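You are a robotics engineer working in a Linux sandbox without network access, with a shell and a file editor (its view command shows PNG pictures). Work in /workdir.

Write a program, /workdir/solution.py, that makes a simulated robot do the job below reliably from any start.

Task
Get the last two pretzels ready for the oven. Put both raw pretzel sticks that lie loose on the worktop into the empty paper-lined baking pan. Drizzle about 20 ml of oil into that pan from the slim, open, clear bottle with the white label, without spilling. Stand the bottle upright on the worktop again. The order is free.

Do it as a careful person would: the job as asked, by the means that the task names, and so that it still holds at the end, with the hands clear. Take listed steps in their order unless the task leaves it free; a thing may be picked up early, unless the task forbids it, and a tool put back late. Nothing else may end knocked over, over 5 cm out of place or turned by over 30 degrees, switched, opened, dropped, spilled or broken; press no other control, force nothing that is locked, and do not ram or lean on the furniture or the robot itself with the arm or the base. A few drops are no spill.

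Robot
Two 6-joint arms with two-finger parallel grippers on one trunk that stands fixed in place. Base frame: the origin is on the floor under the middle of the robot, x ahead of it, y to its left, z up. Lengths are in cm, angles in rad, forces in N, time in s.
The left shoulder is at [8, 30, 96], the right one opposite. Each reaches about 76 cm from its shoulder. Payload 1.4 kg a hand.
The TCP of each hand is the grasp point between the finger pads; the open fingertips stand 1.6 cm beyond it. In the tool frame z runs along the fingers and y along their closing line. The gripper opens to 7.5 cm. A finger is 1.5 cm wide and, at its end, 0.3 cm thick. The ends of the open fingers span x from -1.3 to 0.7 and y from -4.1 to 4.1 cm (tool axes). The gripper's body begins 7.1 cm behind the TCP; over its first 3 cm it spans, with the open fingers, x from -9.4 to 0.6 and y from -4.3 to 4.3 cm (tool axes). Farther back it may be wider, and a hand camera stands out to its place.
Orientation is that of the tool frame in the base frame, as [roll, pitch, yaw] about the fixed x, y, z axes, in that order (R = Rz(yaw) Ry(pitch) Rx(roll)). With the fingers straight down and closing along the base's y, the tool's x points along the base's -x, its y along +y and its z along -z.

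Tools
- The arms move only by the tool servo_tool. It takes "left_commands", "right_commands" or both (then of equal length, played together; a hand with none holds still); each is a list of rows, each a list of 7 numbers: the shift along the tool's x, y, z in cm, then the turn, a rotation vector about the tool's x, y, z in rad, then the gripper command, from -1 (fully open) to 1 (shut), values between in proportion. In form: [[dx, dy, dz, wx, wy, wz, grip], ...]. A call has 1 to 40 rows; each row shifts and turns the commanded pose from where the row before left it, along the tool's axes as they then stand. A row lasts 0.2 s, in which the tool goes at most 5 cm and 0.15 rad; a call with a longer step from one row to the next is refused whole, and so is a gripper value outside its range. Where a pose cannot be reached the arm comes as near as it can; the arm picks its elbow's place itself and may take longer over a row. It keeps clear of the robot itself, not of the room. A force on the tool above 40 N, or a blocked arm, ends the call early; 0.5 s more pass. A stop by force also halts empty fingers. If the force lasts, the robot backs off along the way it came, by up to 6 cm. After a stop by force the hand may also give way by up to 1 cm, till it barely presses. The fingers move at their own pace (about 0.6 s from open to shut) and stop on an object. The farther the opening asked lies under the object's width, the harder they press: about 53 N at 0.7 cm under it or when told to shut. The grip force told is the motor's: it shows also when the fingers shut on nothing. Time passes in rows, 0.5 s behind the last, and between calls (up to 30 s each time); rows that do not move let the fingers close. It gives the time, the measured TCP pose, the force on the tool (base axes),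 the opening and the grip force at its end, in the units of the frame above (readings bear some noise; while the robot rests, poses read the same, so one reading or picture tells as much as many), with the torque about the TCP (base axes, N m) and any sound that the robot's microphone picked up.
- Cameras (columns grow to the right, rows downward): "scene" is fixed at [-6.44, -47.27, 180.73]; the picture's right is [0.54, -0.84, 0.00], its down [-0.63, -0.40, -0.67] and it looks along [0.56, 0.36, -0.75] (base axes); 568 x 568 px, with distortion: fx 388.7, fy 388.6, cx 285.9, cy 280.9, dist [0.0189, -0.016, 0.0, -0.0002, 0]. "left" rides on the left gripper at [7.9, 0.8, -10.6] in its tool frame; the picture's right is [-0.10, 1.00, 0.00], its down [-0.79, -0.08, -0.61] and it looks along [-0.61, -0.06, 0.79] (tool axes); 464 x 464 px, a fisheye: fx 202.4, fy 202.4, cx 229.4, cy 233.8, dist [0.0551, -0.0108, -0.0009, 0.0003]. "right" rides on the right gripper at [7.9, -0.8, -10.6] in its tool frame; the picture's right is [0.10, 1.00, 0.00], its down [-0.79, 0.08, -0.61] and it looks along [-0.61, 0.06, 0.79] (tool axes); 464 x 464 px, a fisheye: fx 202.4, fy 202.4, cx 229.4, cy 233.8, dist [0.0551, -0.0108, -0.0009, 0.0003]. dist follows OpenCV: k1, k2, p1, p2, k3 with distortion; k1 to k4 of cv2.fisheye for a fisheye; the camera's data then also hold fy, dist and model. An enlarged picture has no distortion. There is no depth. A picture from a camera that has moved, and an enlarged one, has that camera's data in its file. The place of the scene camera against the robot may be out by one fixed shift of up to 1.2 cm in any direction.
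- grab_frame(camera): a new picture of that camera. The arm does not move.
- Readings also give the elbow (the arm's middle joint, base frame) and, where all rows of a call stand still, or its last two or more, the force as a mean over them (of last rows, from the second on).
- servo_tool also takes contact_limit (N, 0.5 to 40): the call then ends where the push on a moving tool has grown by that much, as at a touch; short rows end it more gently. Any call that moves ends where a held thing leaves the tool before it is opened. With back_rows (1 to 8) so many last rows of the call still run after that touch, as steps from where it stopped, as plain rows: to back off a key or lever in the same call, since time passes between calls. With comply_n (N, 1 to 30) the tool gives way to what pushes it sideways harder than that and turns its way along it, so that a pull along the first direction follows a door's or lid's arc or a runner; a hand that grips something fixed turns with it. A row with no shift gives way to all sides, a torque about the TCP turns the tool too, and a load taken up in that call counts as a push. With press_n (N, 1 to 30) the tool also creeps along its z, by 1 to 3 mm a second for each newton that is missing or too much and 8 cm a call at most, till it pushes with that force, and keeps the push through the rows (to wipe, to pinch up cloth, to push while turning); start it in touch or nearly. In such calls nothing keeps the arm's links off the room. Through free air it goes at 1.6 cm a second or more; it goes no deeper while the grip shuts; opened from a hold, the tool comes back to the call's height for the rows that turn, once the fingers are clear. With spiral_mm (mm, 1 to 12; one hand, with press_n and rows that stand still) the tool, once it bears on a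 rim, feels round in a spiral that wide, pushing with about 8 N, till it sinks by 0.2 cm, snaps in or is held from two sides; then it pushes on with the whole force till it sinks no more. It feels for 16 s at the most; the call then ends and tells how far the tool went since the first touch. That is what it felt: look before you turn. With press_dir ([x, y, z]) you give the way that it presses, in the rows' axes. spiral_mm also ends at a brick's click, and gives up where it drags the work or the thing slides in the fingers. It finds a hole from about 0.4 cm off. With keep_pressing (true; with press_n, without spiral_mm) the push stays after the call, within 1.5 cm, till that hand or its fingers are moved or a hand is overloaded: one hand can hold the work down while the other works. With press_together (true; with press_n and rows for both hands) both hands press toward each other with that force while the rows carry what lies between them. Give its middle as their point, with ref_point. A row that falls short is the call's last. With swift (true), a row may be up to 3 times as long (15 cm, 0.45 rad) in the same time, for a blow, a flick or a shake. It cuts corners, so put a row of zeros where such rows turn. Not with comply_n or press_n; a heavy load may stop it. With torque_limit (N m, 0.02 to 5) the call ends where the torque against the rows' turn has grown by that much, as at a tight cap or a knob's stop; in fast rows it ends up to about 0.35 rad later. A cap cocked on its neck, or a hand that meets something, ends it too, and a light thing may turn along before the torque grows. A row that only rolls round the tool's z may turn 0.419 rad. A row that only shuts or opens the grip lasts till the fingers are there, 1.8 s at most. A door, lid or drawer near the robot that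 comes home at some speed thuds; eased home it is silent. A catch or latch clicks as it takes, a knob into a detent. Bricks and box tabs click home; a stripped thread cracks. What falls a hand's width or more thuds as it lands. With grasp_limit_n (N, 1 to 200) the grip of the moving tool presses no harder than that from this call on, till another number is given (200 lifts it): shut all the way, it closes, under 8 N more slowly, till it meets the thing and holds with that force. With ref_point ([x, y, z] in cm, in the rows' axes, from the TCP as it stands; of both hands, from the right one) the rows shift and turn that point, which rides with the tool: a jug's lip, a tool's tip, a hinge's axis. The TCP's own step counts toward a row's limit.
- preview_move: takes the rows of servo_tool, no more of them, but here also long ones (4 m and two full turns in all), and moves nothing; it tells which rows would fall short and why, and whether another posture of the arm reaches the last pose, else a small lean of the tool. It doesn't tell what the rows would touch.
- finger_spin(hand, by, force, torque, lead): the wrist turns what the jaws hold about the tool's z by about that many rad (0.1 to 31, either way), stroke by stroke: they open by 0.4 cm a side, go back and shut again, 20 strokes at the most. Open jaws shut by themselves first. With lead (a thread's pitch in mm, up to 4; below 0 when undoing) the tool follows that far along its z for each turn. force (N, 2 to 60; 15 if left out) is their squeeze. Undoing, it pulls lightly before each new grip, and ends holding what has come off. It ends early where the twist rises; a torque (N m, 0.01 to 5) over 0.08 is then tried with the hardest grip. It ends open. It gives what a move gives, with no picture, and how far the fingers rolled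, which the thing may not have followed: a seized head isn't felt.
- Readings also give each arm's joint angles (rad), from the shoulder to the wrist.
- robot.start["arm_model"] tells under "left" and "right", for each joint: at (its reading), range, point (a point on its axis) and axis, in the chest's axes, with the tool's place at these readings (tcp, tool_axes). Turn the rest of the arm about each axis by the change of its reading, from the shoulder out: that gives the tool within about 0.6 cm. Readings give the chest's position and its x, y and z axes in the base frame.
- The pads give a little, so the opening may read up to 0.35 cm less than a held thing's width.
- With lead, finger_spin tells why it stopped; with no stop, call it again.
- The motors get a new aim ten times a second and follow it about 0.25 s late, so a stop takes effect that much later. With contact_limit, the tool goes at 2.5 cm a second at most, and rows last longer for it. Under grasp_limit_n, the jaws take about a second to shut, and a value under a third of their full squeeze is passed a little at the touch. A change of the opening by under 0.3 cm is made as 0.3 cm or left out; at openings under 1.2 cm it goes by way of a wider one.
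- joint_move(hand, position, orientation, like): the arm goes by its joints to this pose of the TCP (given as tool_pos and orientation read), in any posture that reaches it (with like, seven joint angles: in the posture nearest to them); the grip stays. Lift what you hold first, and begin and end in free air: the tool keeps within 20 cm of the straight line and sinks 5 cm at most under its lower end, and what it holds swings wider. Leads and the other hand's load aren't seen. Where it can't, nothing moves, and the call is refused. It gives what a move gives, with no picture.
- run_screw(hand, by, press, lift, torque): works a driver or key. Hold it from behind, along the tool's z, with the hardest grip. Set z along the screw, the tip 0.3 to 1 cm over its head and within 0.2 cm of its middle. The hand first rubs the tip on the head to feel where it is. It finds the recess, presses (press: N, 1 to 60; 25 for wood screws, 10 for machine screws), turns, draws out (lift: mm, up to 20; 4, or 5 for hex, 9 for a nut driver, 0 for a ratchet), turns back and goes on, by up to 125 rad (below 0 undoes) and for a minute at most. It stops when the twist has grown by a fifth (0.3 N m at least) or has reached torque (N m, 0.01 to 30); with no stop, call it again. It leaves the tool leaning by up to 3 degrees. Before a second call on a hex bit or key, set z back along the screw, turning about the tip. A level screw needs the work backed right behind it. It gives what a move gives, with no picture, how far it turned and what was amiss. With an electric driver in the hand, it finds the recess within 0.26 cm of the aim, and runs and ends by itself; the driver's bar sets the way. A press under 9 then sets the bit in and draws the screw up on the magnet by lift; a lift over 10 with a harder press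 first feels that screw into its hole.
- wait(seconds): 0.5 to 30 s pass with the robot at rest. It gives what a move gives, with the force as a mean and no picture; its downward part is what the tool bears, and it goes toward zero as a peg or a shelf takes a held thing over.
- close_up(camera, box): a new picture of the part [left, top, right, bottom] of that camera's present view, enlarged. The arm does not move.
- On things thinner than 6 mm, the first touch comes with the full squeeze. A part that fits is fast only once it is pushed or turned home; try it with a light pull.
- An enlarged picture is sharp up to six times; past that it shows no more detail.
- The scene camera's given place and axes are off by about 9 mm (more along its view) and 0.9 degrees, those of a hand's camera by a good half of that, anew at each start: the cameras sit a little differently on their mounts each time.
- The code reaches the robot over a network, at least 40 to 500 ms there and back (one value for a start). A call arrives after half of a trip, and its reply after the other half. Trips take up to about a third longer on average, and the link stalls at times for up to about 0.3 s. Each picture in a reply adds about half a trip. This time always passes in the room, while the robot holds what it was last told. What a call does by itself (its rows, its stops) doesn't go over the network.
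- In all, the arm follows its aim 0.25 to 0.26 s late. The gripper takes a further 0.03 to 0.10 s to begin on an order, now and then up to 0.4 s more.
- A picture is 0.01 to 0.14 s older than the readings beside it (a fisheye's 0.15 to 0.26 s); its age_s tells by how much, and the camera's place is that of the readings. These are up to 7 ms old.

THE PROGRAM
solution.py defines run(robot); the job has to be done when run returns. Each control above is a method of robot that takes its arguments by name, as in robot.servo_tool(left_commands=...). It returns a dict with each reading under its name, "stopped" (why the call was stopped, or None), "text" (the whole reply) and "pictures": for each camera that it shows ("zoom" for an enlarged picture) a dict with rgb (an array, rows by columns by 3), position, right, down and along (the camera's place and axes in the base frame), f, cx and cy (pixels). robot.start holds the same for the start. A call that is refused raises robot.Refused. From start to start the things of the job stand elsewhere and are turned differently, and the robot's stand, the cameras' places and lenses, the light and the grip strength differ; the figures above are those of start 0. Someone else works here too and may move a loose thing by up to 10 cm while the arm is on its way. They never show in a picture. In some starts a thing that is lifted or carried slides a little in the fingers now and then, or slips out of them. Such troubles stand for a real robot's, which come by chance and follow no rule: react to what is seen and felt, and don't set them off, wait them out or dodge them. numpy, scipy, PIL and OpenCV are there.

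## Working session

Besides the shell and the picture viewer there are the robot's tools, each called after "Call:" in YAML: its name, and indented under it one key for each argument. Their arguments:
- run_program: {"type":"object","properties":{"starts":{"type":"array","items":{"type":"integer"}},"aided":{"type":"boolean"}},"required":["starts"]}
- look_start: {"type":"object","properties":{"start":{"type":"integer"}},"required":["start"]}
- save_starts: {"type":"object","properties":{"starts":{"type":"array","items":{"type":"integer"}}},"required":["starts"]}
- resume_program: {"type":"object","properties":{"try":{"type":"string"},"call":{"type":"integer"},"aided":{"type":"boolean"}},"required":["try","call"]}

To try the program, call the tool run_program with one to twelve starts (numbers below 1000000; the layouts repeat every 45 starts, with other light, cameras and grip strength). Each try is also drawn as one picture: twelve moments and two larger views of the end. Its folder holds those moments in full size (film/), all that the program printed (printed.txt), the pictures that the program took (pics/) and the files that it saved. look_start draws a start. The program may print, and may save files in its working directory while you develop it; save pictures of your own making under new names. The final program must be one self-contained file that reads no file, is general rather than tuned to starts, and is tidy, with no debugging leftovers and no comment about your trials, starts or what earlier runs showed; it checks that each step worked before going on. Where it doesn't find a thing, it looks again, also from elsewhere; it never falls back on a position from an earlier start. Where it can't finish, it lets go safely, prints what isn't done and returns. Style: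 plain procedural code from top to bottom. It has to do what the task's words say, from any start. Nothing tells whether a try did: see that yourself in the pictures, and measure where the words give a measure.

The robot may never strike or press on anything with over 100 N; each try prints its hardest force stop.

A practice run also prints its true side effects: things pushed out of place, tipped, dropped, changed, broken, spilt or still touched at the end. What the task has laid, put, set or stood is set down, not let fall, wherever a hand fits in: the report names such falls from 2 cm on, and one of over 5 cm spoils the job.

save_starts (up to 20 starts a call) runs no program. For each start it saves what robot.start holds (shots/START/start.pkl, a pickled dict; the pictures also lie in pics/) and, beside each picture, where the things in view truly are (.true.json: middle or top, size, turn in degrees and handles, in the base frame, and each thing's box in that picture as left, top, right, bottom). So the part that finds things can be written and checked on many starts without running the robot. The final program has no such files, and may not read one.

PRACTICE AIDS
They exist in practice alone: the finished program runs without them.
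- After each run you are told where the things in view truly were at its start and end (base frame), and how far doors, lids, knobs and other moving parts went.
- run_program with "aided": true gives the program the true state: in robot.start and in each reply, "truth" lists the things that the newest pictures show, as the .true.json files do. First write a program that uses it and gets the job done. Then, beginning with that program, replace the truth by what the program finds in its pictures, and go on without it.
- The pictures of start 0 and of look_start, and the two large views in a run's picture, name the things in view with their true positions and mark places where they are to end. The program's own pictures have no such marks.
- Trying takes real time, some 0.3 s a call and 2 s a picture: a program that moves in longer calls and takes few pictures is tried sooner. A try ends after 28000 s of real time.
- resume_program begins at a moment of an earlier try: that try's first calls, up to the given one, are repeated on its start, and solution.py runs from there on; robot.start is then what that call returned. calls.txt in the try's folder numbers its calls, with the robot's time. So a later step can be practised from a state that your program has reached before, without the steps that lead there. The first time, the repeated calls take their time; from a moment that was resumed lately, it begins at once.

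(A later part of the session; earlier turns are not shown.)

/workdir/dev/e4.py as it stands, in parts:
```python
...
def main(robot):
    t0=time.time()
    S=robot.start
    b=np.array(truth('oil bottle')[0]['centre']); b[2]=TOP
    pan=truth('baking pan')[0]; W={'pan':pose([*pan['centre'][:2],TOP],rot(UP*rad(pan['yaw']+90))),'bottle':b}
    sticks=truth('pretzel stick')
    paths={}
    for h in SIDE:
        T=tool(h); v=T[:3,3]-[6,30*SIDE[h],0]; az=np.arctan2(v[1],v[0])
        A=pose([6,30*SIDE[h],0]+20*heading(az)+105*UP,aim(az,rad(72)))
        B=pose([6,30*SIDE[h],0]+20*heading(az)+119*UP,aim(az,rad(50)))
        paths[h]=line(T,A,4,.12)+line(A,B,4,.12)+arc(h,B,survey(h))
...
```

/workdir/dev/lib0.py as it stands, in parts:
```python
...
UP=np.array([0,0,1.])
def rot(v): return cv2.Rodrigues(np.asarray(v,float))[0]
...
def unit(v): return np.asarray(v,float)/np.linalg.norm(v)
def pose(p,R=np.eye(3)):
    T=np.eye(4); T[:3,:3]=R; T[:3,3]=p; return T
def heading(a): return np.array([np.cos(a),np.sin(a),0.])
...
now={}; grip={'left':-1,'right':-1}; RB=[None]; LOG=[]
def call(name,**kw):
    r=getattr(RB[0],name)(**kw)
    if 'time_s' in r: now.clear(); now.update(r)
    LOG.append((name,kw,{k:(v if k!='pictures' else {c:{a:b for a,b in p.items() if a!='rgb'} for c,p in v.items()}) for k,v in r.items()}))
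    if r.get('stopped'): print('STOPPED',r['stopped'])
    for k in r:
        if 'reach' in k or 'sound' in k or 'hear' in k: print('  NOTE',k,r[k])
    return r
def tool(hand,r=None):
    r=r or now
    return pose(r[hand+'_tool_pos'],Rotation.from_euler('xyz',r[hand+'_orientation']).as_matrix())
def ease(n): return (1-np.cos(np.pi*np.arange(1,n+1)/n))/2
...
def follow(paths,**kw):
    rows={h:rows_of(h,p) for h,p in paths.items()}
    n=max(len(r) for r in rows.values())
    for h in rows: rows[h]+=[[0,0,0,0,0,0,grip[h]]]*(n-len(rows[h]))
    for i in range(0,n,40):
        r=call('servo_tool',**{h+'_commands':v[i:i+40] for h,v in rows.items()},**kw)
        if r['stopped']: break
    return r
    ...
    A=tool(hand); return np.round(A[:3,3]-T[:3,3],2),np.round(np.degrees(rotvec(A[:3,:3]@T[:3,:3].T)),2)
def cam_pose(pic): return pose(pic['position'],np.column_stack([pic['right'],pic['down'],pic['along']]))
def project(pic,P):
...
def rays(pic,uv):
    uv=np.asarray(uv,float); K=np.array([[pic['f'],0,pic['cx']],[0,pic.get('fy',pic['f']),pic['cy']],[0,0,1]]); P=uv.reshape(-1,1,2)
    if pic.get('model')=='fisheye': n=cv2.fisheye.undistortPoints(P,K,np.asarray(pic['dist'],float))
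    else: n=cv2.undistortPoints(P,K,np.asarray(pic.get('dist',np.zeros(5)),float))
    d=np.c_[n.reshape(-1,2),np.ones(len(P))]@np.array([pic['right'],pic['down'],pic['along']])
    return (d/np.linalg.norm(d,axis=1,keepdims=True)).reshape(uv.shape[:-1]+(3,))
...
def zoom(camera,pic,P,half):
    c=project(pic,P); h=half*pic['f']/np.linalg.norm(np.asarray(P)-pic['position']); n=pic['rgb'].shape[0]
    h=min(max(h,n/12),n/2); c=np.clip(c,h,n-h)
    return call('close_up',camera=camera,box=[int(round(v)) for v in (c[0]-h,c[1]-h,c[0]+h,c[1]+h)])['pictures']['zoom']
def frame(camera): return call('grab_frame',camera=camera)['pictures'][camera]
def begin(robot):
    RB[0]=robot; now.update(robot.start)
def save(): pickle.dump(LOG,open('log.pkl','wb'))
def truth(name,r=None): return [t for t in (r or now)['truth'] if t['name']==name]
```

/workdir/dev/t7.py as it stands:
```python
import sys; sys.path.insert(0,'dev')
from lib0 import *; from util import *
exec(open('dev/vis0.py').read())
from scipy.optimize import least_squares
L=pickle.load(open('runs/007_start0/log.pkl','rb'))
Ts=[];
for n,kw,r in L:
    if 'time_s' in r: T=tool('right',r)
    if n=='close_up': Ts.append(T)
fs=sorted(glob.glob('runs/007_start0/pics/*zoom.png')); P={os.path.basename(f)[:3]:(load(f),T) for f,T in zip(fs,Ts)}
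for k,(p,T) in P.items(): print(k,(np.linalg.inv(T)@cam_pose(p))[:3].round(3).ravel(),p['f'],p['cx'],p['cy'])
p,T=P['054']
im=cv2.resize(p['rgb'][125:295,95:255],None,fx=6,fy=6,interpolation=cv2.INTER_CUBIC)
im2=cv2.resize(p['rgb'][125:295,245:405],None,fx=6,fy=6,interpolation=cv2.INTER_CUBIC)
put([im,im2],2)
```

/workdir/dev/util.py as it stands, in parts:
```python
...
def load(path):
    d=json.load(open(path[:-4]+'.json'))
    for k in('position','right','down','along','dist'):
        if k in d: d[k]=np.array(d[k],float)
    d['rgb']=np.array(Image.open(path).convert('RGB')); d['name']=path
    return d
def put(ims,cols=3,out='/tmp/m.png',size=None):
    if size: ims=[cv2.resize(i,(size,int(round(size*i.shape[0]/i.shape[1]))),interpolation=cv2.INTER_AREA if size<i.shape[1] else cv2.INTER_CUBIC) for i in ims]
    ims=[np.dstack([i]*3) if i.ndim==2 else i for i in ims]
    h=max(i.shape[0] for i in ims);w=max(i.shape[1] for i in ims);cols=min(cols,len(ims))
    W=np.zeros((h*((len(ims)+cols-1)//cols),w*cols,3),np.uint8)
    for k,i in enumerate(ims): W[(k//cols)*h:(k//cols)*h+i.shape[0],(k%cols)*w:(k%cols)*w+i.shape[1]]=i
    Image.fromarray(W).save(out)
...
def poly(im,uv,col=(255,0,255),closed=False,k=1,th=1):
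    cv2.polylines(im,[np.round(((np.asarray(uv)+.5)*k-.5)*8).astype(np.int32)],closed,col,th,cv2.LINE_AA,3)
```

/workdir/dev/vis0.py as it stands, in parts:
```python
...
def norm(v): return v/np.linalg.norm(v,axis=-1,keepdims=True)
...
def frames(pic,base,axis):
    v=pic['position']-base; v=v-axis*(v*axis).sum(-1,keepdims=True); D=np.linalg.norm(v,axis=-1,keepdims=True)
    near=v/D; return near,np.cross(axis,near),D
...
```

View /tmp/m.png

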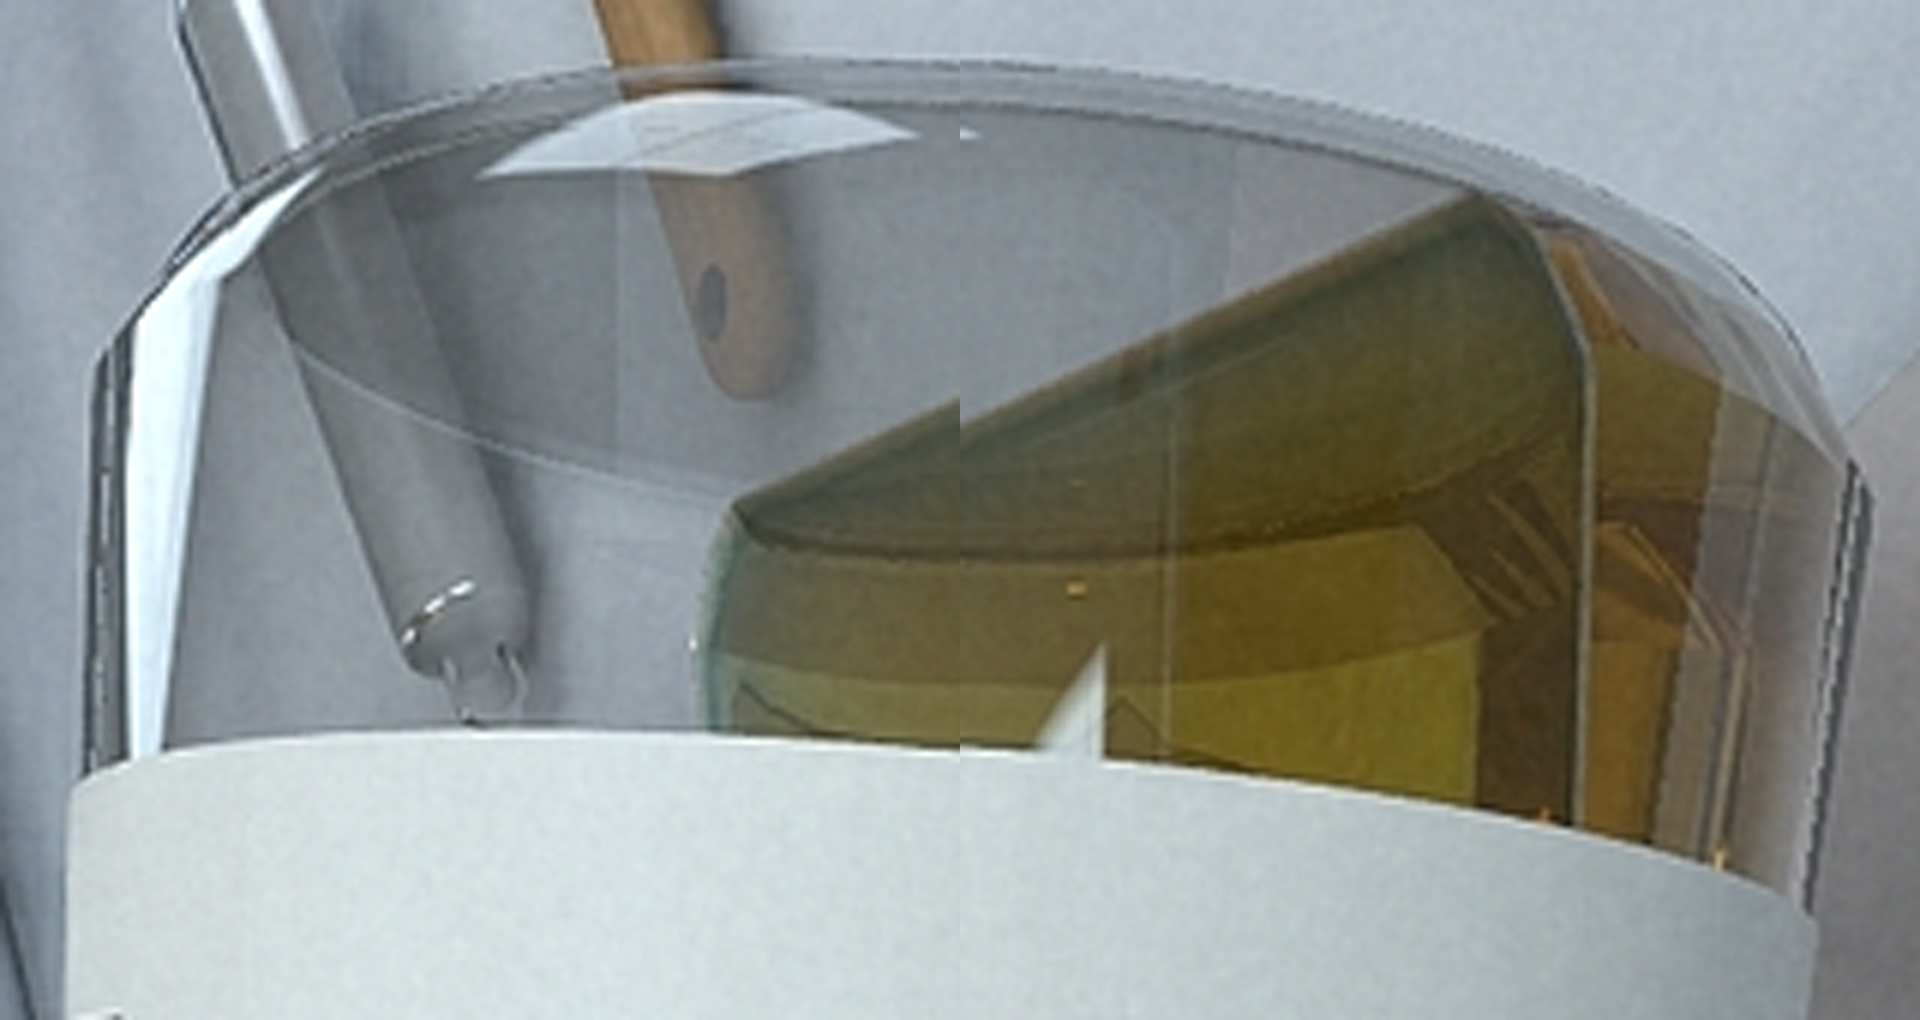

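```bash
cd /workdir; cat >> dev/t7.py <<'E'
def px(pts): return np.array([((x if x<960 else x-960)/6+(95 if x<960 else 245)-.42,y/6+125-.42) for x,y in pts])
M=dict(lab=[(75,795),(160,755),(300,738),(480,730),(700,734),(950,745),(1100,762),(1400,800),(1650,848),(1790,900)],
 lside=[(68,850),(65,1000),(1815,940),(1808,1010)],
 gside=[(83,760),(88,420),(1815,890),(1870,520)],
 corner=[(92,375),(1872,500)],
 out=[(190,235),(300,148),(450,98),(610,68),(800,59),(950,60),(1100,66),(1300,93),(1500,148),(1680,230),(1780,320),(300,350),(450,430),(600,475),(720,500)],
 inn=[(290,215),(380,160),(480,125),(1000,102),(1200,120),(1400,163),(1480,190),(760,545),(900,558),(1000,560),(1200,545),(1400,505),(1520,455)],
 chord=[(737,500),(955,398),(1170,330),(1470,190)],
 wall=[(1588,350),(1585,600),(1578,820),(698,660),(705,725)],
 ic=[(1588,350)])
M={k:px(v) for k,v in M.items()}
M['lside']=np.vstack([M['lside'],[[105,440],[352.5,440]]])[:4]
b0=T[:3,3]+T[:3,:3]@[6.22,.25,2.52]; a0=unit(T[:3,:3]@[-.935,.014,-.355])
def dist(uv,C): 
    c=project(p,C); d=c[1:]-c[:-1]; t=np.clip(((uv[:,None]-c[:-1])*d).sum(-1)/(d*d).sum(-1),0,1)
    return np.linalg.norm(uv[:,None]-c[:-1]-t[...,None]*d,axis=-1).min(1)
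def curves(x):
    b=b0+x[:3]; near,side,D=frames(p,b0,a0); a=unit(a0+x[3]*near+x[4]*side); near,side,D=frames(p,b,a)
    zl,rg,zc,r0,zi,ri0,ri,lev,zic=x[5:]
    ph=np.linspace(-np.pi,np.pi,361)[:,None]; circ=lambda r,z:b+z*a+r*(near*np.cos(ph)+side*np.sin(ph))
    def sil(r):
        an=np.arccos(r/D); return np.array([b+z*a+r*(near*np.cos(an)+s*side*np.sin(an)) for s,z in((1,9),(1,-30),(-1,-30),(-1,9))])
    def sil(r):
        an=np.arccos(r/D); return np.array([b+z*a+r*(near*np.cos(an)+s*side*np.sin(an)) for s,z in((1,7),(1,-3),(-1,-3),(-1,7))])
    u=unit(UP-a*a[2]); w=np.cross(a,u); s=lambda z:(lev-z*a[2])/u[2]
    wall=np.array([b+z*a+s(z)*u+sg*w*np.sqrt(ri**2-s(z)**2) for sg,zs in((1,np.linspace(6,-2,30)),(-1,np.linspace(-2,6,30))) for z in zs])
    return dict(lab=circ(3.12,zl),lside=sil(3.12),gside=sil(rg),corner=circ(rg,zc),out=circ(r0,0),inn=circ(ri0,zi),chord=np.array([b+zi*a+s(zi)*u+k*w for k in(-3,3)]),wall=wall,ic=circ(ri,zic)),b,a
x0=np.r_[0,0,0,0,0,2.0,3.08,0.7,2.6,0.15,2.5,2.9,-0.5,0.8]
def res(x):
    C,b,a=curves(x); return np.r_[np.concatenate([dist(M[k],C[k]) for k in M]),x[3:5]/0.02]
r=least_squares(res,x0); print(r.x.round(3),np.abs(r.fun).round(1)); C,b,a=curves(r.x)
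print(T[:3,:3].T@(b-T[:3,3]),T[:3,:3].T@a,np.degrees(np.arccos(a[2])))
im=cv2.resize(p['rgb'],None,fx=3,fy=3,interpolation=cv2.INTER_CUBIC)
for k in C: poly(im,project(p,C[k]),k=3)
put([im[300:]])
E
python dev/t7.py | tail -8
```

```text
056 [ 9.7000e-02 -7.8700e-01 -6.0900e-01  8.0310e+00  9.9500e-01  7.5000e-02
  6.1000e-02 -7.7900e-01 -2.0000e-03 -6.1200e-01  7.9100e-01 -1.0661e+01] 530.4 212.1 486.8
[-0.01  -0.1   -0.099  0.029 -0.004  1.871  3.088  0.537  2.697  0.075
  2.567  3.254 -0.223  0.664] [0.5 0.6 0.6 0.8 0.6 1.1 0.5 0.9 0.9 1.2 0.  0.  0.1 0.7 0.7 0.4 0.4 0.4
 0.3 0.5 2.3 1.  0.9 0.  0.2 0.3 0.4 0.4 0.8 1.4 1.1 2.6 0.7 0.2 0.2 1.5
 0.2 1.6 1.  1.1 0.3 0.5 4.7 4.3 4.1 0.9 3.4 8.  2.9 1.1 0.8 3.3 0.3 0.1
 0.7 0.5 0.3 0.  1.4 0.2]
[6.29899957 0.31352764 2.61851331] [-0.92415016  0.01553891 -0.38171328] 80.15981608475147
```

View /tmp/m.png

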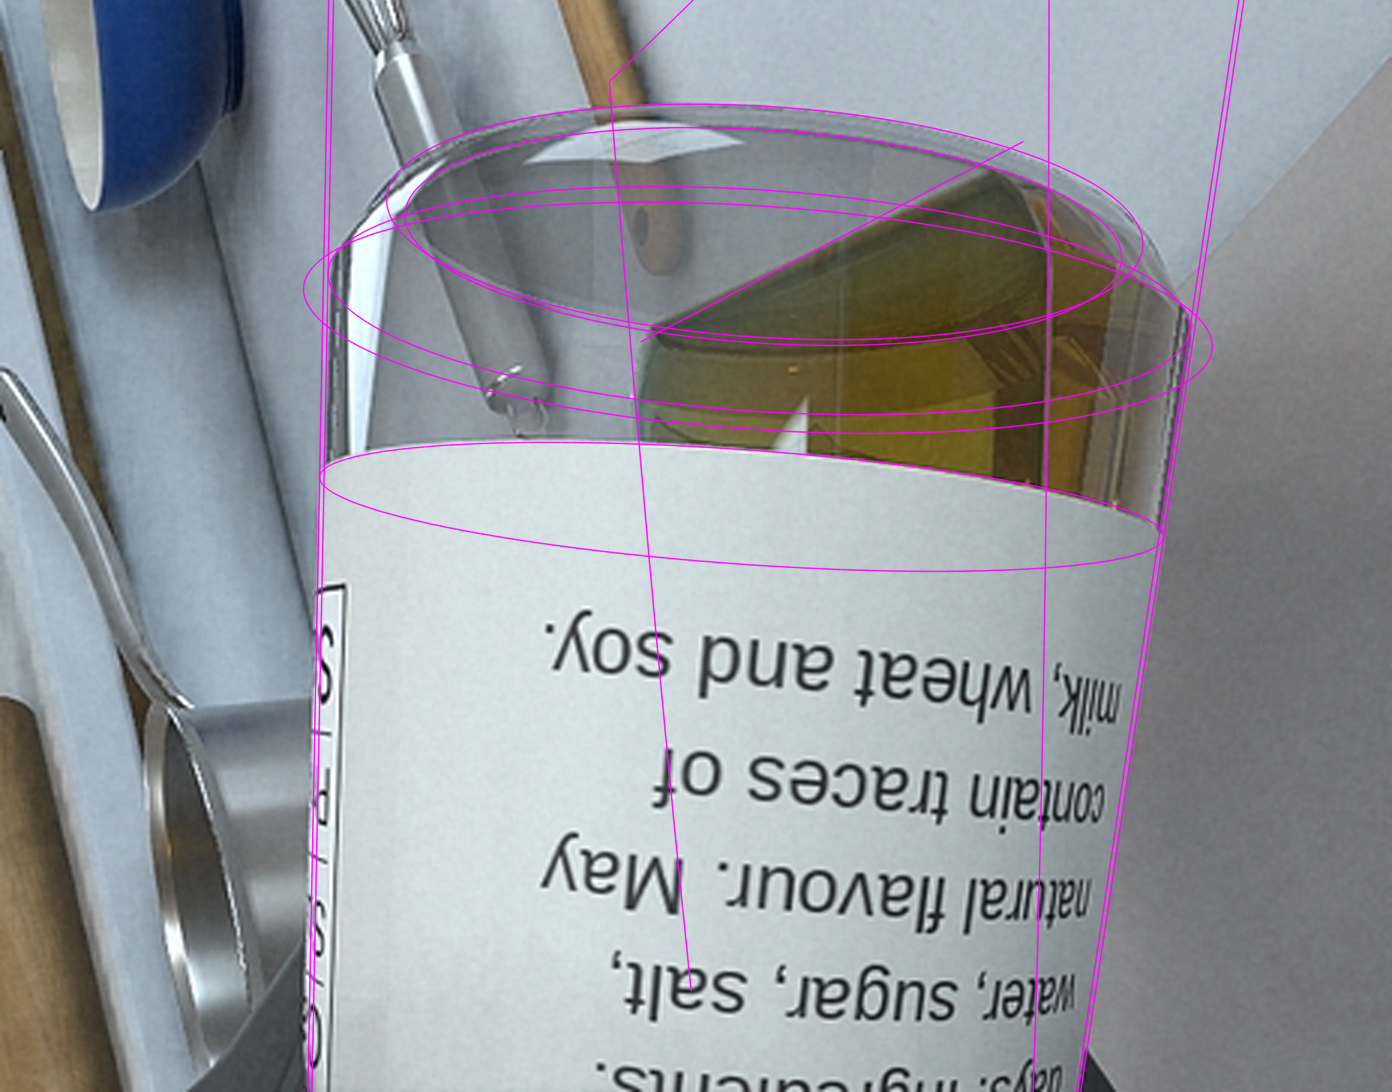

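```bash
cd /workdir; cat > dev/vis1.py <<'E'
RADIUS,LABEL_LOW,LABEL_HIGH,HEIGHT=3.12,1.87,10.4,20.7
INNER=([0.10,0.62,12.9,18.8,20.7],[2.58,2.97,2.97,1.05,1.05])
def norm(v): return v/np.linalg.norm(v,axis=-1,keepdims=True)
def logs(pic,blur,close=0):
    c=np.log(pic['rgb'].astype(np.float32)+12)
    if close>1: c=cv2.morphologyEx(c,cv2.MORPH_CLOSE,cv2.getStructuringElement(cv2.MORPH_ELLIPSE,(close|1,close|1)))
    return cv2.GaussianBlur(c,(0,0),blur)
def yellow(c): return (c[...,0]+c[...,1])/2-c[...,2]
def sample(pic,image,P):
    uv=project(pic,P).astype(np.float32); n=image.shape[0]
    d=(P-pic['position'])@np.column_stack([pic['down'],pic['along']])
    seen=(uv>1).all(-1)&(uv<n-2).all(-1)&(d[...,1]>0)
    if n==464 or pic.get('hand'):
        seen&=(d[...,0]<-0.10*d[...,1])&(d[...,1]>0.45*np.linalg.norm(P-pic['position'],axis=-1))
    return cv2.remap(image,uv[...,0],uv[...,1],cv2.INTER_LINEAR),seen
def search(score,mean,spread,rounds=8,n=300,seed=0):
    rng=np.random.default_rng(seed); mean=np.array(mean,float); C=np.diag(np.square(spread))
    for _ in range(rounds):
        X=rng.multivariate_normal(mean,C,n); X[0]=mean; s=score(X)
        E=X[np.argsort(-s)[:n//10]]; D=E-mean; mean=E.mean(0); C=0.25*C+0.75*(0.5*D.T@D/len(D)+0.5*np.cov(E.T))
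    return mean,float(score(mean[None])[0])
def frames(pic,base,axis):
    v=pic['position']-base; v=v-axis*(v*axis).sum(-1,keepdims=True); D=np.linalg.norm(v,axis=-1,keepdims=True)
    near=v/D; return near,np.cross(axis,near),D
def bottle_terms(pic,c,base,axis,gap):
    near,side,D=frames(pic,base,axis); wide=1/np.sqrt(1-np.minimum(RADIUS/D,.7)**2)
    def at(n,s,z,k=1.):
        n,s,z=[np.asarray(a,float)[None,:,None] for a in np.broadcast_arrays(n,s,z)]
        return sample(pic,c,base[:,None]+near[:,None]*n+(side*k)[:,None]*s+axis[:,None]*z)
    def step(a,b,f,full):
        ok=a[1]&b[1]; v=np.tanh(f(a[0]-b[0])/full)
        return (v*ok).sum(1)/np.maximum(ok.sum(1),ok.shape[1]/2)
    ph=np.linspace(-1.15,1.15,15); n,s=np.cos(ph),np.sin(ph); R=RADIUS
    z=np.tile(np.linspace(2,10.1,20),2); pm=np.repeat([-1,1],20)
    bright=lambda d:d.mean(-1); differ=lambda d:np.abs(d).max(-1); white=lambda d:d[...,2]
    return dict(
      low=step(at(R*n,R*s,LABEL_LOW+gap),at(R*n,R*s,LABEL_LOW-gap),white,0.5),
      high=step(at(R*n,R*s,LABEL_HIGH-gap),at(R*n,R*s,LABEL_HIGH+gap),bright,0.15),
      sides=step(at(0,pm*(R-gap),z,wide),at(0,pm*(R+gap),z,wide),differ,0.2),
      foot=step(at(2.6*n,2.6*s,0.1+gap),at(2.6*n,2.6*s,0.1-gap),yellow,0.3))
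def fit_bottle(pic,base,axis,spread,lean,weights=dict(low=1,high=.5,sides=1.5,foot=.5),gaps=(0.4,0.15,0.06)):
    near,side,_=frames(pic,base,axis); v=norm(base-pic['position']); B=np.array([v,side,np.cross(v,side)])
    px=pic['f']/np.linalg.norm(base-pic['position'])
    def placed(X):
        a=norm(axis+X[:,3:4]*near+X[:,4:5]*side); return base+X[:,:3]@B+3*(axis-a),a
    x=np.zeros(5); sp=np.array([spread,spread,spread,lean,lean])
    for gap in gaps:
        gap=max(gap,1.0/px); c=logs(pic,max(0.6,0.5*gap*px),int(0.2*px))
        def score(X):
            t=bottle_terms(pic,c,*placed(X),gap)
            return sum(w*t[k] for k,w in weights.items())/sum(weights.values())-0.004*((X[:,3:]/lean)**2).sum(1)
        x,s=search(score,x,sp); sp=np.array([2*gap,gap/2,gap/2,.04,.02])
    b,a=placed(x[None]); return b[0],a[0],s
def draw_bottle(pic,base,axis,im=None,k=1):
    im=pic['rgb'].copy() if im is None else im; near,side,D=frames(pic,base,axis); w=1/np.sqrt(1-(RADIUS/D)**2)
    ph=np.linspace(-1.4,1.4,30)[:,None]
    for z,r in((LABEL_LOW,RADIUS),(LABEL_HIGH,RADIUS),(0.0,2.7)): poly(im,project(pic,base+z*axis+r*(near*np.cos(ph)+side*np.sin(ph))),k=k)
    zz=np.linspace(0.6,20.7,40)[:,None]; rr=np.interp(zz,[0,13,18.8,21],[RADIUS,RADIUS,1.17,1.17])
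    for sg in(-1,1): poly(im,project(pic,base+zz*axis+sg*rr*w*side),(0,255,0),k=k)
    return im
def held_volume(tilt,level):
    z=np.linspace(INNER[0][0],HEIGHT,300); r=np.interp(z,*INNER)
    s=np.clip((level-z*np.cos(tilt))/(r*np.sin(tilt)),-1,1)
    return float(np.trapezoid(r*r*(np.arccos(-s)+s*np.sqrt(1-s*s)),z))
def oil_rays(pic,base,axis):
    v,u=np.mgrid[0:464:2,0:464:2]; uv=np.c_[u.ravel(),v.ravel()].astype(float); d=rays(pic,uv); o=pic['position']-base
    dz,oz=d@axis,o@axis; dr,orr=d-dz[:,None]*axis,o-oz*axis
    a,b=(dr*dr).sum(1),dr@orr
    def cut(r):
        q=b*b-a*(orr@orr-r*r); w=np.sqrt(np.maximum(q,0)); return q>0,(-b-w)/a,(-b+w)/a
    _,t,_=cut(RADIUS); hit,t0,t1=cut(INNER[1][1])
    keep=cut(2.7)[0]&(oz+t*dz<LABEL_LOW-0.1)
    ts=t0[keep,None]+(t1-t0)[keep,None]*np.linspace(0,1,200); P=o+ts[...,None]*d[keep,None]
    z=P@axis; ins=(z>INNER[0][0])&((P*P).sum(-1)-z*z<=np.interp(z,*INNER)**2+1e-6)
    ok=ins.sum(1)>20; i0=ins.argmax(1); i1=199-ins[:,::-1].argmax(1); k=np.arange(len(P))
    c=logs(pic,0.8)[v.ravel(),u.ravel()][keep][ok]
    return uv[keep][ok],P[k,i0][ok],P[k,i1][ok],c
def oil_level(R,axis,cut=0.25):
    uv,A,B,c=R; y=yellow(c); best=None
    w=np.clip((y-cut)/0.15,-1,1); w[(c[:,2]>np.log(175))]=0
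    for roll in np.radians(np.arange(-8,8.1,0.5)):
        up=rot(axis*roll)@UP; m=np.minimum(A@up,B@up); i=np.argsort(m); s=np.cumsum(w[i]); k=s.argmax()
        if best is None or s[k]>best[0]: best=(s[k],m[i][k],up,roll,(2*s[k]-s[-1])/np.abs(w).sum())
    return best[1:]
E
cat > dev/t6.py <<'E'
import sys; sys.path.insert(0,'dev')
from lib0 import *; from util import *
exec(open('dev/vis1.py').read())
L=pickle.load(open('runs/007_start0/log.pkl','rb'))
Ts=[];
for n,kw,r in L:
    if 'time_s' in r: T=tool('right',r)
    if n=='close_up': Ts.append((T,truth('oil bottle',r)[0]['tilt']))
fs=sorted(glob.glob('runs/007_start0/pics/*zoom.png')); ims=[]
R0=Ts[0][0]; ax=R0[:3,:3].T@UP; bs=-8*ax
for f,(T,tt) in zip(fs,Ts):
    p=load(f); t0=time.time()
    b,a,s=fit_bottle(p,T[:3,3]+T[:3,:3]@bs,T[:3,:3]@ax,0.8,0.05,dict(low=1,sides=1.5))
    R=oil_rays(p,b,a); lev,up,roll,q=oil_level(R,a); tilt=np.arccos(a[2]); C=cam_pose(p)
    print(f[-12:],tt,(C[:3,:3].T@(b-C[:3,3])).round(2),(C[:3,:3].T@a).round(3),'%.2f'%s,'tilt %.1f level %.2f roll %.1f q %.2f V %.1f'%(np.degrees(tilt),lev,np.degrees(roll),q,held_volume(tilt,lev)),'%.1fs'%(time.time()-t0))
    im=draw_bottle(p,b,a); m=np.minimum(R[1]@up,R[2]@up); e=R[0][np.abs(m-lev)<0.02].astype(int); im[e[:,1],e[:,0]]=(255,0,0); ims.append(cv2.resize(im[100:400,80:420],None,fx=1.8,fy=1.8))
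put(ims[4:],3)
E
python dev/t6.py
```

```text
035_zoom.png 1 [ 0.86 -6.74 11.56] [-0.067  0.956  0.286] 0.84 tilt 2.2 level 1.28 roll -8.0 q 0.83 V 30.8 2.3s
037_zoom.png 14 [ 0.92 -6.72 11.39] [-0.074  0.949  0.307] 0.82 tilt 15.5 level 2.02 roll 5.5 q 0.79 V 53.7 1.0s
040_zoom.png 30 [ 0.89 -6.72 11.47] [-0.071  0.952  0.298] 0.82 tilt 30.8 level 1.00 roll 3.5 q 0.78 V 29.4 1.6s
042_zoom.png 30 [ 0.88 -6.73 11.47] [-0.07   0.952  0.298] 0.82 tilt 30.9 level 1.02 roll 4.0 q 0.78 V 29.9 0.8s
044_zoom.png 45 [ 0.8  -7.05 12.02] [-0.079  0.945  0.316] 0.71 tilt 45.9 level 1.39 roll 8.0 q 0.83 V 53.2 0.6s
047_zoom.png 60 [ 0.83 -6.93 12.09] [-0.08   0.962  0.26 ] 0.66 tilt 59.3 level 1.13 roll 3.5 q 0.93 V 65.2 1.8s
049_zoom.png 60 [ 0.83 -6.93 12.1 ] [-0.081  0.962  0.262] 0.66 tilt 59.3 level 1.18 roll 0.5 q 0.94 V 67.6 0.7s
051_zoom.png 70 [ 0.92 -6.76 11.53] [-0.081  0.952  0.295] 0.66 tilt 70.7 level 0.24 roll -2.0 q 0.91 V 58.0 0.7s
054_zoom.png 80 [ 0.9  -6.72 11.56] [-0.076  0.957  0.281] 0.70 tilt 80.4 level -0.70 roll -2.0 q 0.92 V 52.4 2.1s
056_zoom.png 86 [ 0.91 -6.73 11.62] [-0.078  0.959  0.272] 0.68 tilt 85.8 level -1.61 roll -8.0 q 0.91 V 33.5 0.8s
```

View /tmp/m.png

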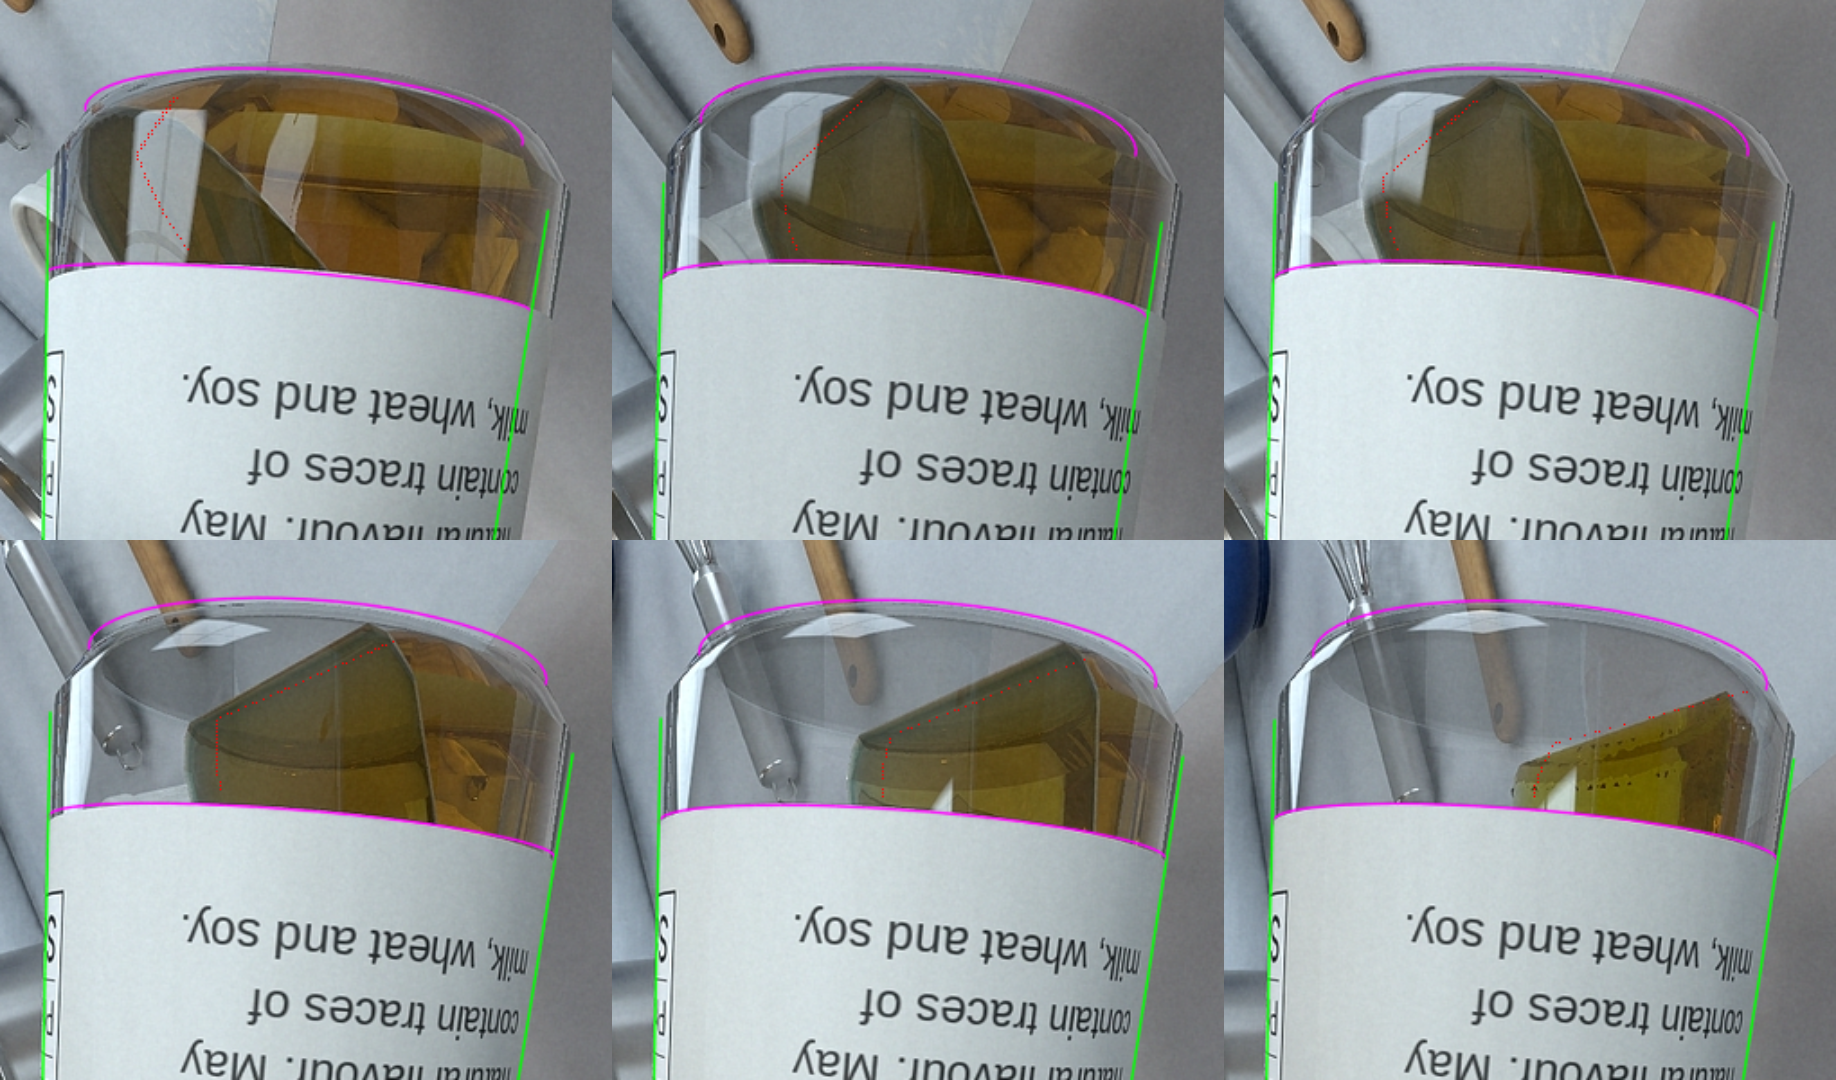

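```bash
cd /workdir; cat dev/e3.py; sed -n 24,30p runs/005_start0/calls.txt; head -20 runs/005_start0/printed.txt | cut -c1-300
```

```text
def run(robot):
    begin(robot)
    try: main(robot)
    finally: save()
def main(robot):
    grip['right']=1
    call('wait',seconds=0.5)
    a=np.radians(-10); d=heading(a+np.radians(70)); T=tool('right')
    for t in (0,15,30,45,60,70,80,86):
        B=pose(T[:3,3],rot(np.cross(UP,d)*np.radians(t))@T[:3,:3])
        go('right',B,settle=0); t0=time.time()
        call('close_up',camera='right',box=[165,85,305,225]); print(t,now['time_s'],time.time()-t0)
        if t in(30,60):
            call('wait',seconds=1); call('close_up',camera='right',box=[165,85,305,225])
24 25.7 s grab_frame
25 30.4 s servo_tool
26 31.3 s servo_tool
27 36.8 s servo_tool
28 37.9 s servo_tool
29 38.7 s servo_tool
30 38.9 s close_up
margins 1.3173033424219551 0.8318718672251015 1.069563953225215 0.539987059963309 [ 41.26884477  -6.4679855  116.48160125]
(array([ 0.11,  0.13, -0.01]), array([0.05, 0.31, 0.31])) (array([-0.01,  0.22,  0.53]), array([-0.26, -0.64,  0.38]))
(array([ 0.07, -0.24,  0.62]), array([-0.38, -0.92, -0.24]))
(array([0.  , 0.  , 0.19]), array([-0.1 , -0.42, -0.12]))
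(array([-0.02, -0.01, -0.01]), array([0.03, 0.29, 0.08]))
6.06 26.0 [{'name': 'oil bottle', 'centre': [56.7, -56.8, 102.2], 'size': [6.4, 6.1, 20.7], 'yaw': 110.0, 'tilt': 1, 'foot_top_z': [91.8, 112.6]}] [-0.5, 1.0, 1.1]
[0.75, -0.27, -3.08] [0.01, -0.01, 0.01]
[{'name': 'oil bottle', 'centre': [56.6, -56.7, 106.9], 'size': [6.4, 6.1, 20.7], 'yaw': 110.0, 'tilt': 1, 'foot_top_z': [96.5, 117.3]}]
[np.float64(0.95), np.float64(1.01), np.float64(1.06), np.float64(1.11), np.float64(1.02), np.float64(0.89), np.float64(0.76), np.float64(0.65), np.float64(0.54), np.float64(0.44), np.float64(0.35), np.float64(0.27)]
68 38.7 (array([0.13, 0.06, 0.04]), array([-0.17, -0.35, -0.1 ])) [{'name': 'oil bottle', 'centre': [51.1, -31.0, 104.9], 'size': [6.4, 6.1, 20.7], 'yaw': 145.0, 'tilt': 68, 'foot_top_z': [97.3, 112.5]}] [-2.6, -1.6, -2.1] [0.05, 0.02, 0.0]
70 40.9 (array([0.05, 0.02, 0.12]), array([ 0.04, -0.17, -0.01])) [{'name': 'oil bottle', 'centre': [51.1, -30.9, 104.6], 'size': [6.4, 6.1, 20.7], 'yaw': 146.0, 'tilt': 70, 'foot_top_z': [97.3, 111.9]}] [-2.4, -0.7, -1.1] [0.06, 0.04, 0.04]
72 43.0 (array([-0.03,  0.05, -0.11]), array([-0.19,  0.32,  0.  ])) [{'name': 'oil bottle', 'centre': [51.2, -30.7, 104.0], 'size': [6.4, 6.1, 20.7], 'yaw': 147.0, 'tilt': 72, 'foot_top_z': [97.1, 111.0]}] [-2.5, -2.1, -1.7] [0.06, -0.01, 0.02]
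74 45.2 (array([0.13, 0.04, 0.34]), array([-0.02, -0.6 ,  0.34])) [{'name': 'oil bottle', 'centre': [51.4, -30.5, 104.2], 'size': [6.4, 6.1, 20.7], 'yaw': 148.0, 'tilt': 74, 'foot_top_z': [97.4, 110.9]}] [0.4, -0.8, 1.6] [0.07, 0.03, 0.05]
76 47.3 (array([ 0.08,  0.06, -0.18]), array([-0.12,  0.15,  0.09])) [{'name': 'oil bottle', 'centre': [51.5, -30.4, 103.3], 'size': [6.4, 6.1, 20.7], 'yaw': 148.0, 'tilt': 76, 'foot_top_z': [96.9, 109.6]}] [1.9, -0.6, -0.3] [0.05, 0.01, 0.0]
78 49.5 (array([-0.09, -0.02,  0.14]), array([-0.17, -0.2 , -0.28])) [{'name': 'oil bottle', 'centre': [51.4, -30.3, 103.2], 'size': [6.4, 6.1, 20.7], 'yaw': 149.0, 'tilt': 78, 'foot_top_z': [97.2, 109.2]}] [-1.2, -1.7, -0.3] [0.02, 0.01, -0.01]
80 51.7 (array([ 0.05, -0.  ,  0.08]), array([-0.34,  0.1 ,  0.21])) [{'name': 'oil bottle', 'centre': [51.6, -30.2, 102.7], 'size': [6.4, 6.1, 20.7], 'yaw': 150.0, 'tilt': 81, 'foot_top_z': [97.1, 108.3]}] [4.5, 1.0, 0.6] [0.07, 0.04, 0.11]
82 54.1 (array([ 0.02, -0.01, -0.01]), array([ 0.11, -0.04,  0.08])) [{'name': 'oil bottle', 'centre': [51.7, -30.1, 102.3], 'size': [6.4, 6.1, 20.7], 'yaw': 151.0, 'tilt': 82, 'foot_top_z': [96.9, 107.7]}] [-1.5, -1.1, -0.2] [0.1, -0.01, 0.02]
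84 56.2 (array([-0.08, -0.05, -0.23]), array([-0.24,  0.56, -0.21])) [{'name': 'oil bottle', 'centre': [51.7, -30.1, 101.7], 'size': [6.4, 6.1, 20.7], 'yaw': 152.0, 'tilt': 85, 'foot_top_z': [96.7, 106.6]}] [-3.9, -3.6, -1.6] [0.06, 0.0, 0.03]
86 58.6 (array([ 0.03,  0.03, -0.1 ]), array([-0.05,  0.27, -0.01])) [{'name': 'oil bottle', 'centre': [51.9, -29.9, 101.5], 'size': [6.4, 6.1, 20.7], 'yaw': 152.0, 'tilt': 86, 'foot_top_z': [96.8, 106.1]}] [-3.5, -2.5, -0.6] [0.04, 0.01, 0.1]
88 60.8 (array([ 0.07,  0.  , -0.1 ]), array([-0.18, -0.15,  0.06])) [{'name': 'oil bottle', 'centre': [52.0, -29.8, 101.1], 'size': [6.4, 6.1, 20.7], 'yaw': 153.0, 'tilt': 88, 'foot_top_z': [96.8, 105.4]}] [-1.5, -0.5, 2.6] [0.01, 0.06, -0.03]
```

```bash
cd /workdir; cat > dev/e5.py <<'E'
def run(robot):
    begin(robot)
    try: main(robot)
    finally: save()
def main(robot):
    grip['right']=1
    call('wait',seconds=0.5); lp=frame('left')
    a=np.radians(-10); d=heading(a+np.radians(70)); spot=np.array([56,-21.7,92.])
    def B(t):
        t=np.radians(t); Rt=rot(np.cross(UP,d)*t)
        lip=spot.copy(); lip[2]=98.5+20.7*max(np.cos(t),0)+1.7*np.sin(t)
        lip-=d*12*np.cos(t)**2
        return pose(lip-Rt@d*1.4,Rt@rot(UP*a))
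    M=np.linalg.inv(B(0))@tool('right'); P=lambda t:B(t)@M
    def tilt(): return np.degrees(np.arccos((tool('right')@np.linalg.inv(M))[2,2]))
    cur=[0]
    def to(t,hold=0,n=None):
        n=n or max(2,int(abs(t-cur[0])/4.2)+1)
        follow({'right':[P(cur[0]+(t-cur[0])*s) for s in ease(n)]+[P(t)]*hold}); cur[0]=t
    def pic(tag):
        call('close_up',camera='right',box=[165,85,305,225]); print(tag,now['time_s'],'%.2f'%tilt(),truth('oil bottle')[0]['tilt'],round(time.time()-t0))
    t0=time.time()
    pic('up')
    for t in(55,65,75): to(t,3); pic('before')
    for t,hold in((93,15),(94.5,15),(96,15)):
        to(t,hold,7); zoom('left',lp,spot+5*UP,7); print('  peak',now['time_s'],'%.2f'%tilt())
        to(65); pic('after'); call('wait',seconds=1.5); pic('after')
    to(55,3); pic('end'); zoom('left',lp,spot+2*UP,14)
E
cat dev/lib0.py dev/e5.py > solution.py
```

```text
(no output)
```

Call:
resume_program:
  try: "005_start0"
  call: 26
  aided: true

```text
start 0: the program ran to its end; ended at 74 s after 30 calls; force stops 0; side effects: oil bottle tipped; oil bottle is still touched; picture: runs/009_start0/film.png
truly, at the start (base frame, cm): pretzel stick middle [49.2, 5.9, 92.8]; baking pan middle [58.0, -24.7, 92.7], turned 0.0 degrees; pretzel stick middle [58.7, 3.7, 92.9]; oil bottle middle [56.6, -57.0, 102.1], turned 109.0 degrees; worktop top [74.0, -74.0, 91.8], turned -90.0 degrees; parchment sheet middle [57.4, -24.1, 92.7], its own corners [[44.1, -44.4, 94.0], [70.9, -44.1, 93.9], [70.8, -4.0, 94.0], [44.0, -4.0, 94.6]], 99% lying open; gap cover strip middle [65.1, 20.2, 91.2], turned -90.0 degrees; cutlery drawer middle [62.5, -52.2, 77.0], slid to 0.0 (shut 0.0, open 40.0); utensil drawer middle [62.4, -4.4, 77.0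], slid to 0.0 (shut 0.0, open 40.0); oven door middle [39.9, 59.6, 57.2], turned to -0.0 degrees (shut 0.0, open 88.0); oil bottle cap middle [57.0, -65.0, 92.5], turned -90.0 degrees
truly, at the end (base frame, cm): pretzel stick middle [49.2, 5.9, 92.8]; baking pan middle [58.0, -24.7, 92.7], turned 0.0 degrees; pretzel stick middle [58.7, 3.7, 92.9]; oil bottle middle [50.2, -32.1, 107.0], turned 140.0 degrees; worktop top [74.0, -74.0, 91.8], turned -90.0 degrees; parchment sheet middle [57.4, -24.1, 92.7], its own corners [[44.1, -44.4, 94.0], [70.9, -44.1, 93.9], [70.8, -4.0, 94.0], [44.0, -4.0, 94.6]], 99% lying open; ramekin middle [76.0, -50.0, 94.1], turned -90.0 degrees; oil bottle cap middle [57.0, -65.0, 92.5], turned -90.0 degrees; cutlery drawer middle [62.5, -52.2, 77.0], slid to 0.0 (shut 0.0, open 40.0); measuring cup middle [89.7, -37.0, 97.4], turned -30.0 degrees; corn starch box middle [88.5, -24.2, 100.2], turned -40.0 degrees; pastry brush middle [70.0, -67.0, 92.4], turned -86.0 degrees; gap cover strip middle [65.1, 20.2, 91.2], turned -90.0 degrees; utensil drawer middle [62.4, -4.4, 77.0], slid to 0.0 (shut 0.0, open 40.0); corn starch box flap middle [90.4, -21.9, 111.2], turned to 100.0 degrees (shut 0.0, open 170.0)
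truly, parts that move: cutlery drawer slides from 0 (shut) to 400 (open) mm: 0 at the start, 0 to 0 on the way, 0 at the end; utensil drawer slides from 0 (shut) to 400 (open) mm: 0 at the start, 0 to 0 on the way, 0 at the end; oven door turns from 0 (shut) to 88 (open) degrees: -0 at the start, -0 to -0 on the way, -0 at the end; corn starch box flap turns from 0 (shut) to 170 (open) degrees: 100 at the start, 100 to 100 on the way, 100 at the end
up 32.5 0.00 1 2
before 37.0 53.92 54 15
before 39.1 65.30 65 21
before 41.1 74.71 75 27
  peak 46.4 92.39
after 48.7 66.72 67 87
after 51.1 66.71 67 94
  peak 56.3 92.99
after 58.8 66.81 67 180
after 61.1 66.81 67 194
  peak 66.4 94.43
after 69.1 65.75 66 313
after 71.5 65.84 66 327
end 73.6 55.19 55 333
```

```bash
cd /workdir; ls runs/009_start0/pics/*.png; cat > /tmp/a.py <<'E'
import sys; sys.path.insert(0,'dev')
from util import *
ims=[]
for f in sorted(glob.glob('runs/009_start0/pics/*zoom.png')):
    p=load(f)
    if abs(p['f']-530.4)<1: im=cv2.resize(p['rgb'][120:300,90:410],None,fx=1.5,fy=1.5,interpolation=cv2.INTER_CUBIC)
    else: im=cv2.resize(p['rgb'],(480,480))[60:330]
    cv2.putText(im,f[-12:-9],(5,20),0,.7,(255,0,0),2); ims.append(im)
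put(ims,4)
E
python /tmp/a.py
```

```text
runs/009_start0/pics/034_left.png
runs/009_start0/pics/035_zoom.png
runs/009_start0/pics/038_zoom.png
runs/009_start0/pics/040_zoom.png
runs/009_start0/pics/042_zoom.png
runs/009_start0/pics/045_zoom.png
runs/009_start0/pics/047_zoom.png
runs/009_start0/pics/049_zoom.png
runs/009_start0/pics/052_zoom.png
runs/009_start0/pics/054_zoom.png
runs/009_start0/pics/056_zoom.png
runs/009_start0/pics/059_zoom.png
runs/009_start0/pics/061_zoom.png
runs/009_start0/pics/064_zoom.png
runs/009_start0/pics/066_zoom.png
runs/009_start0/pics/067_zoom.png
```

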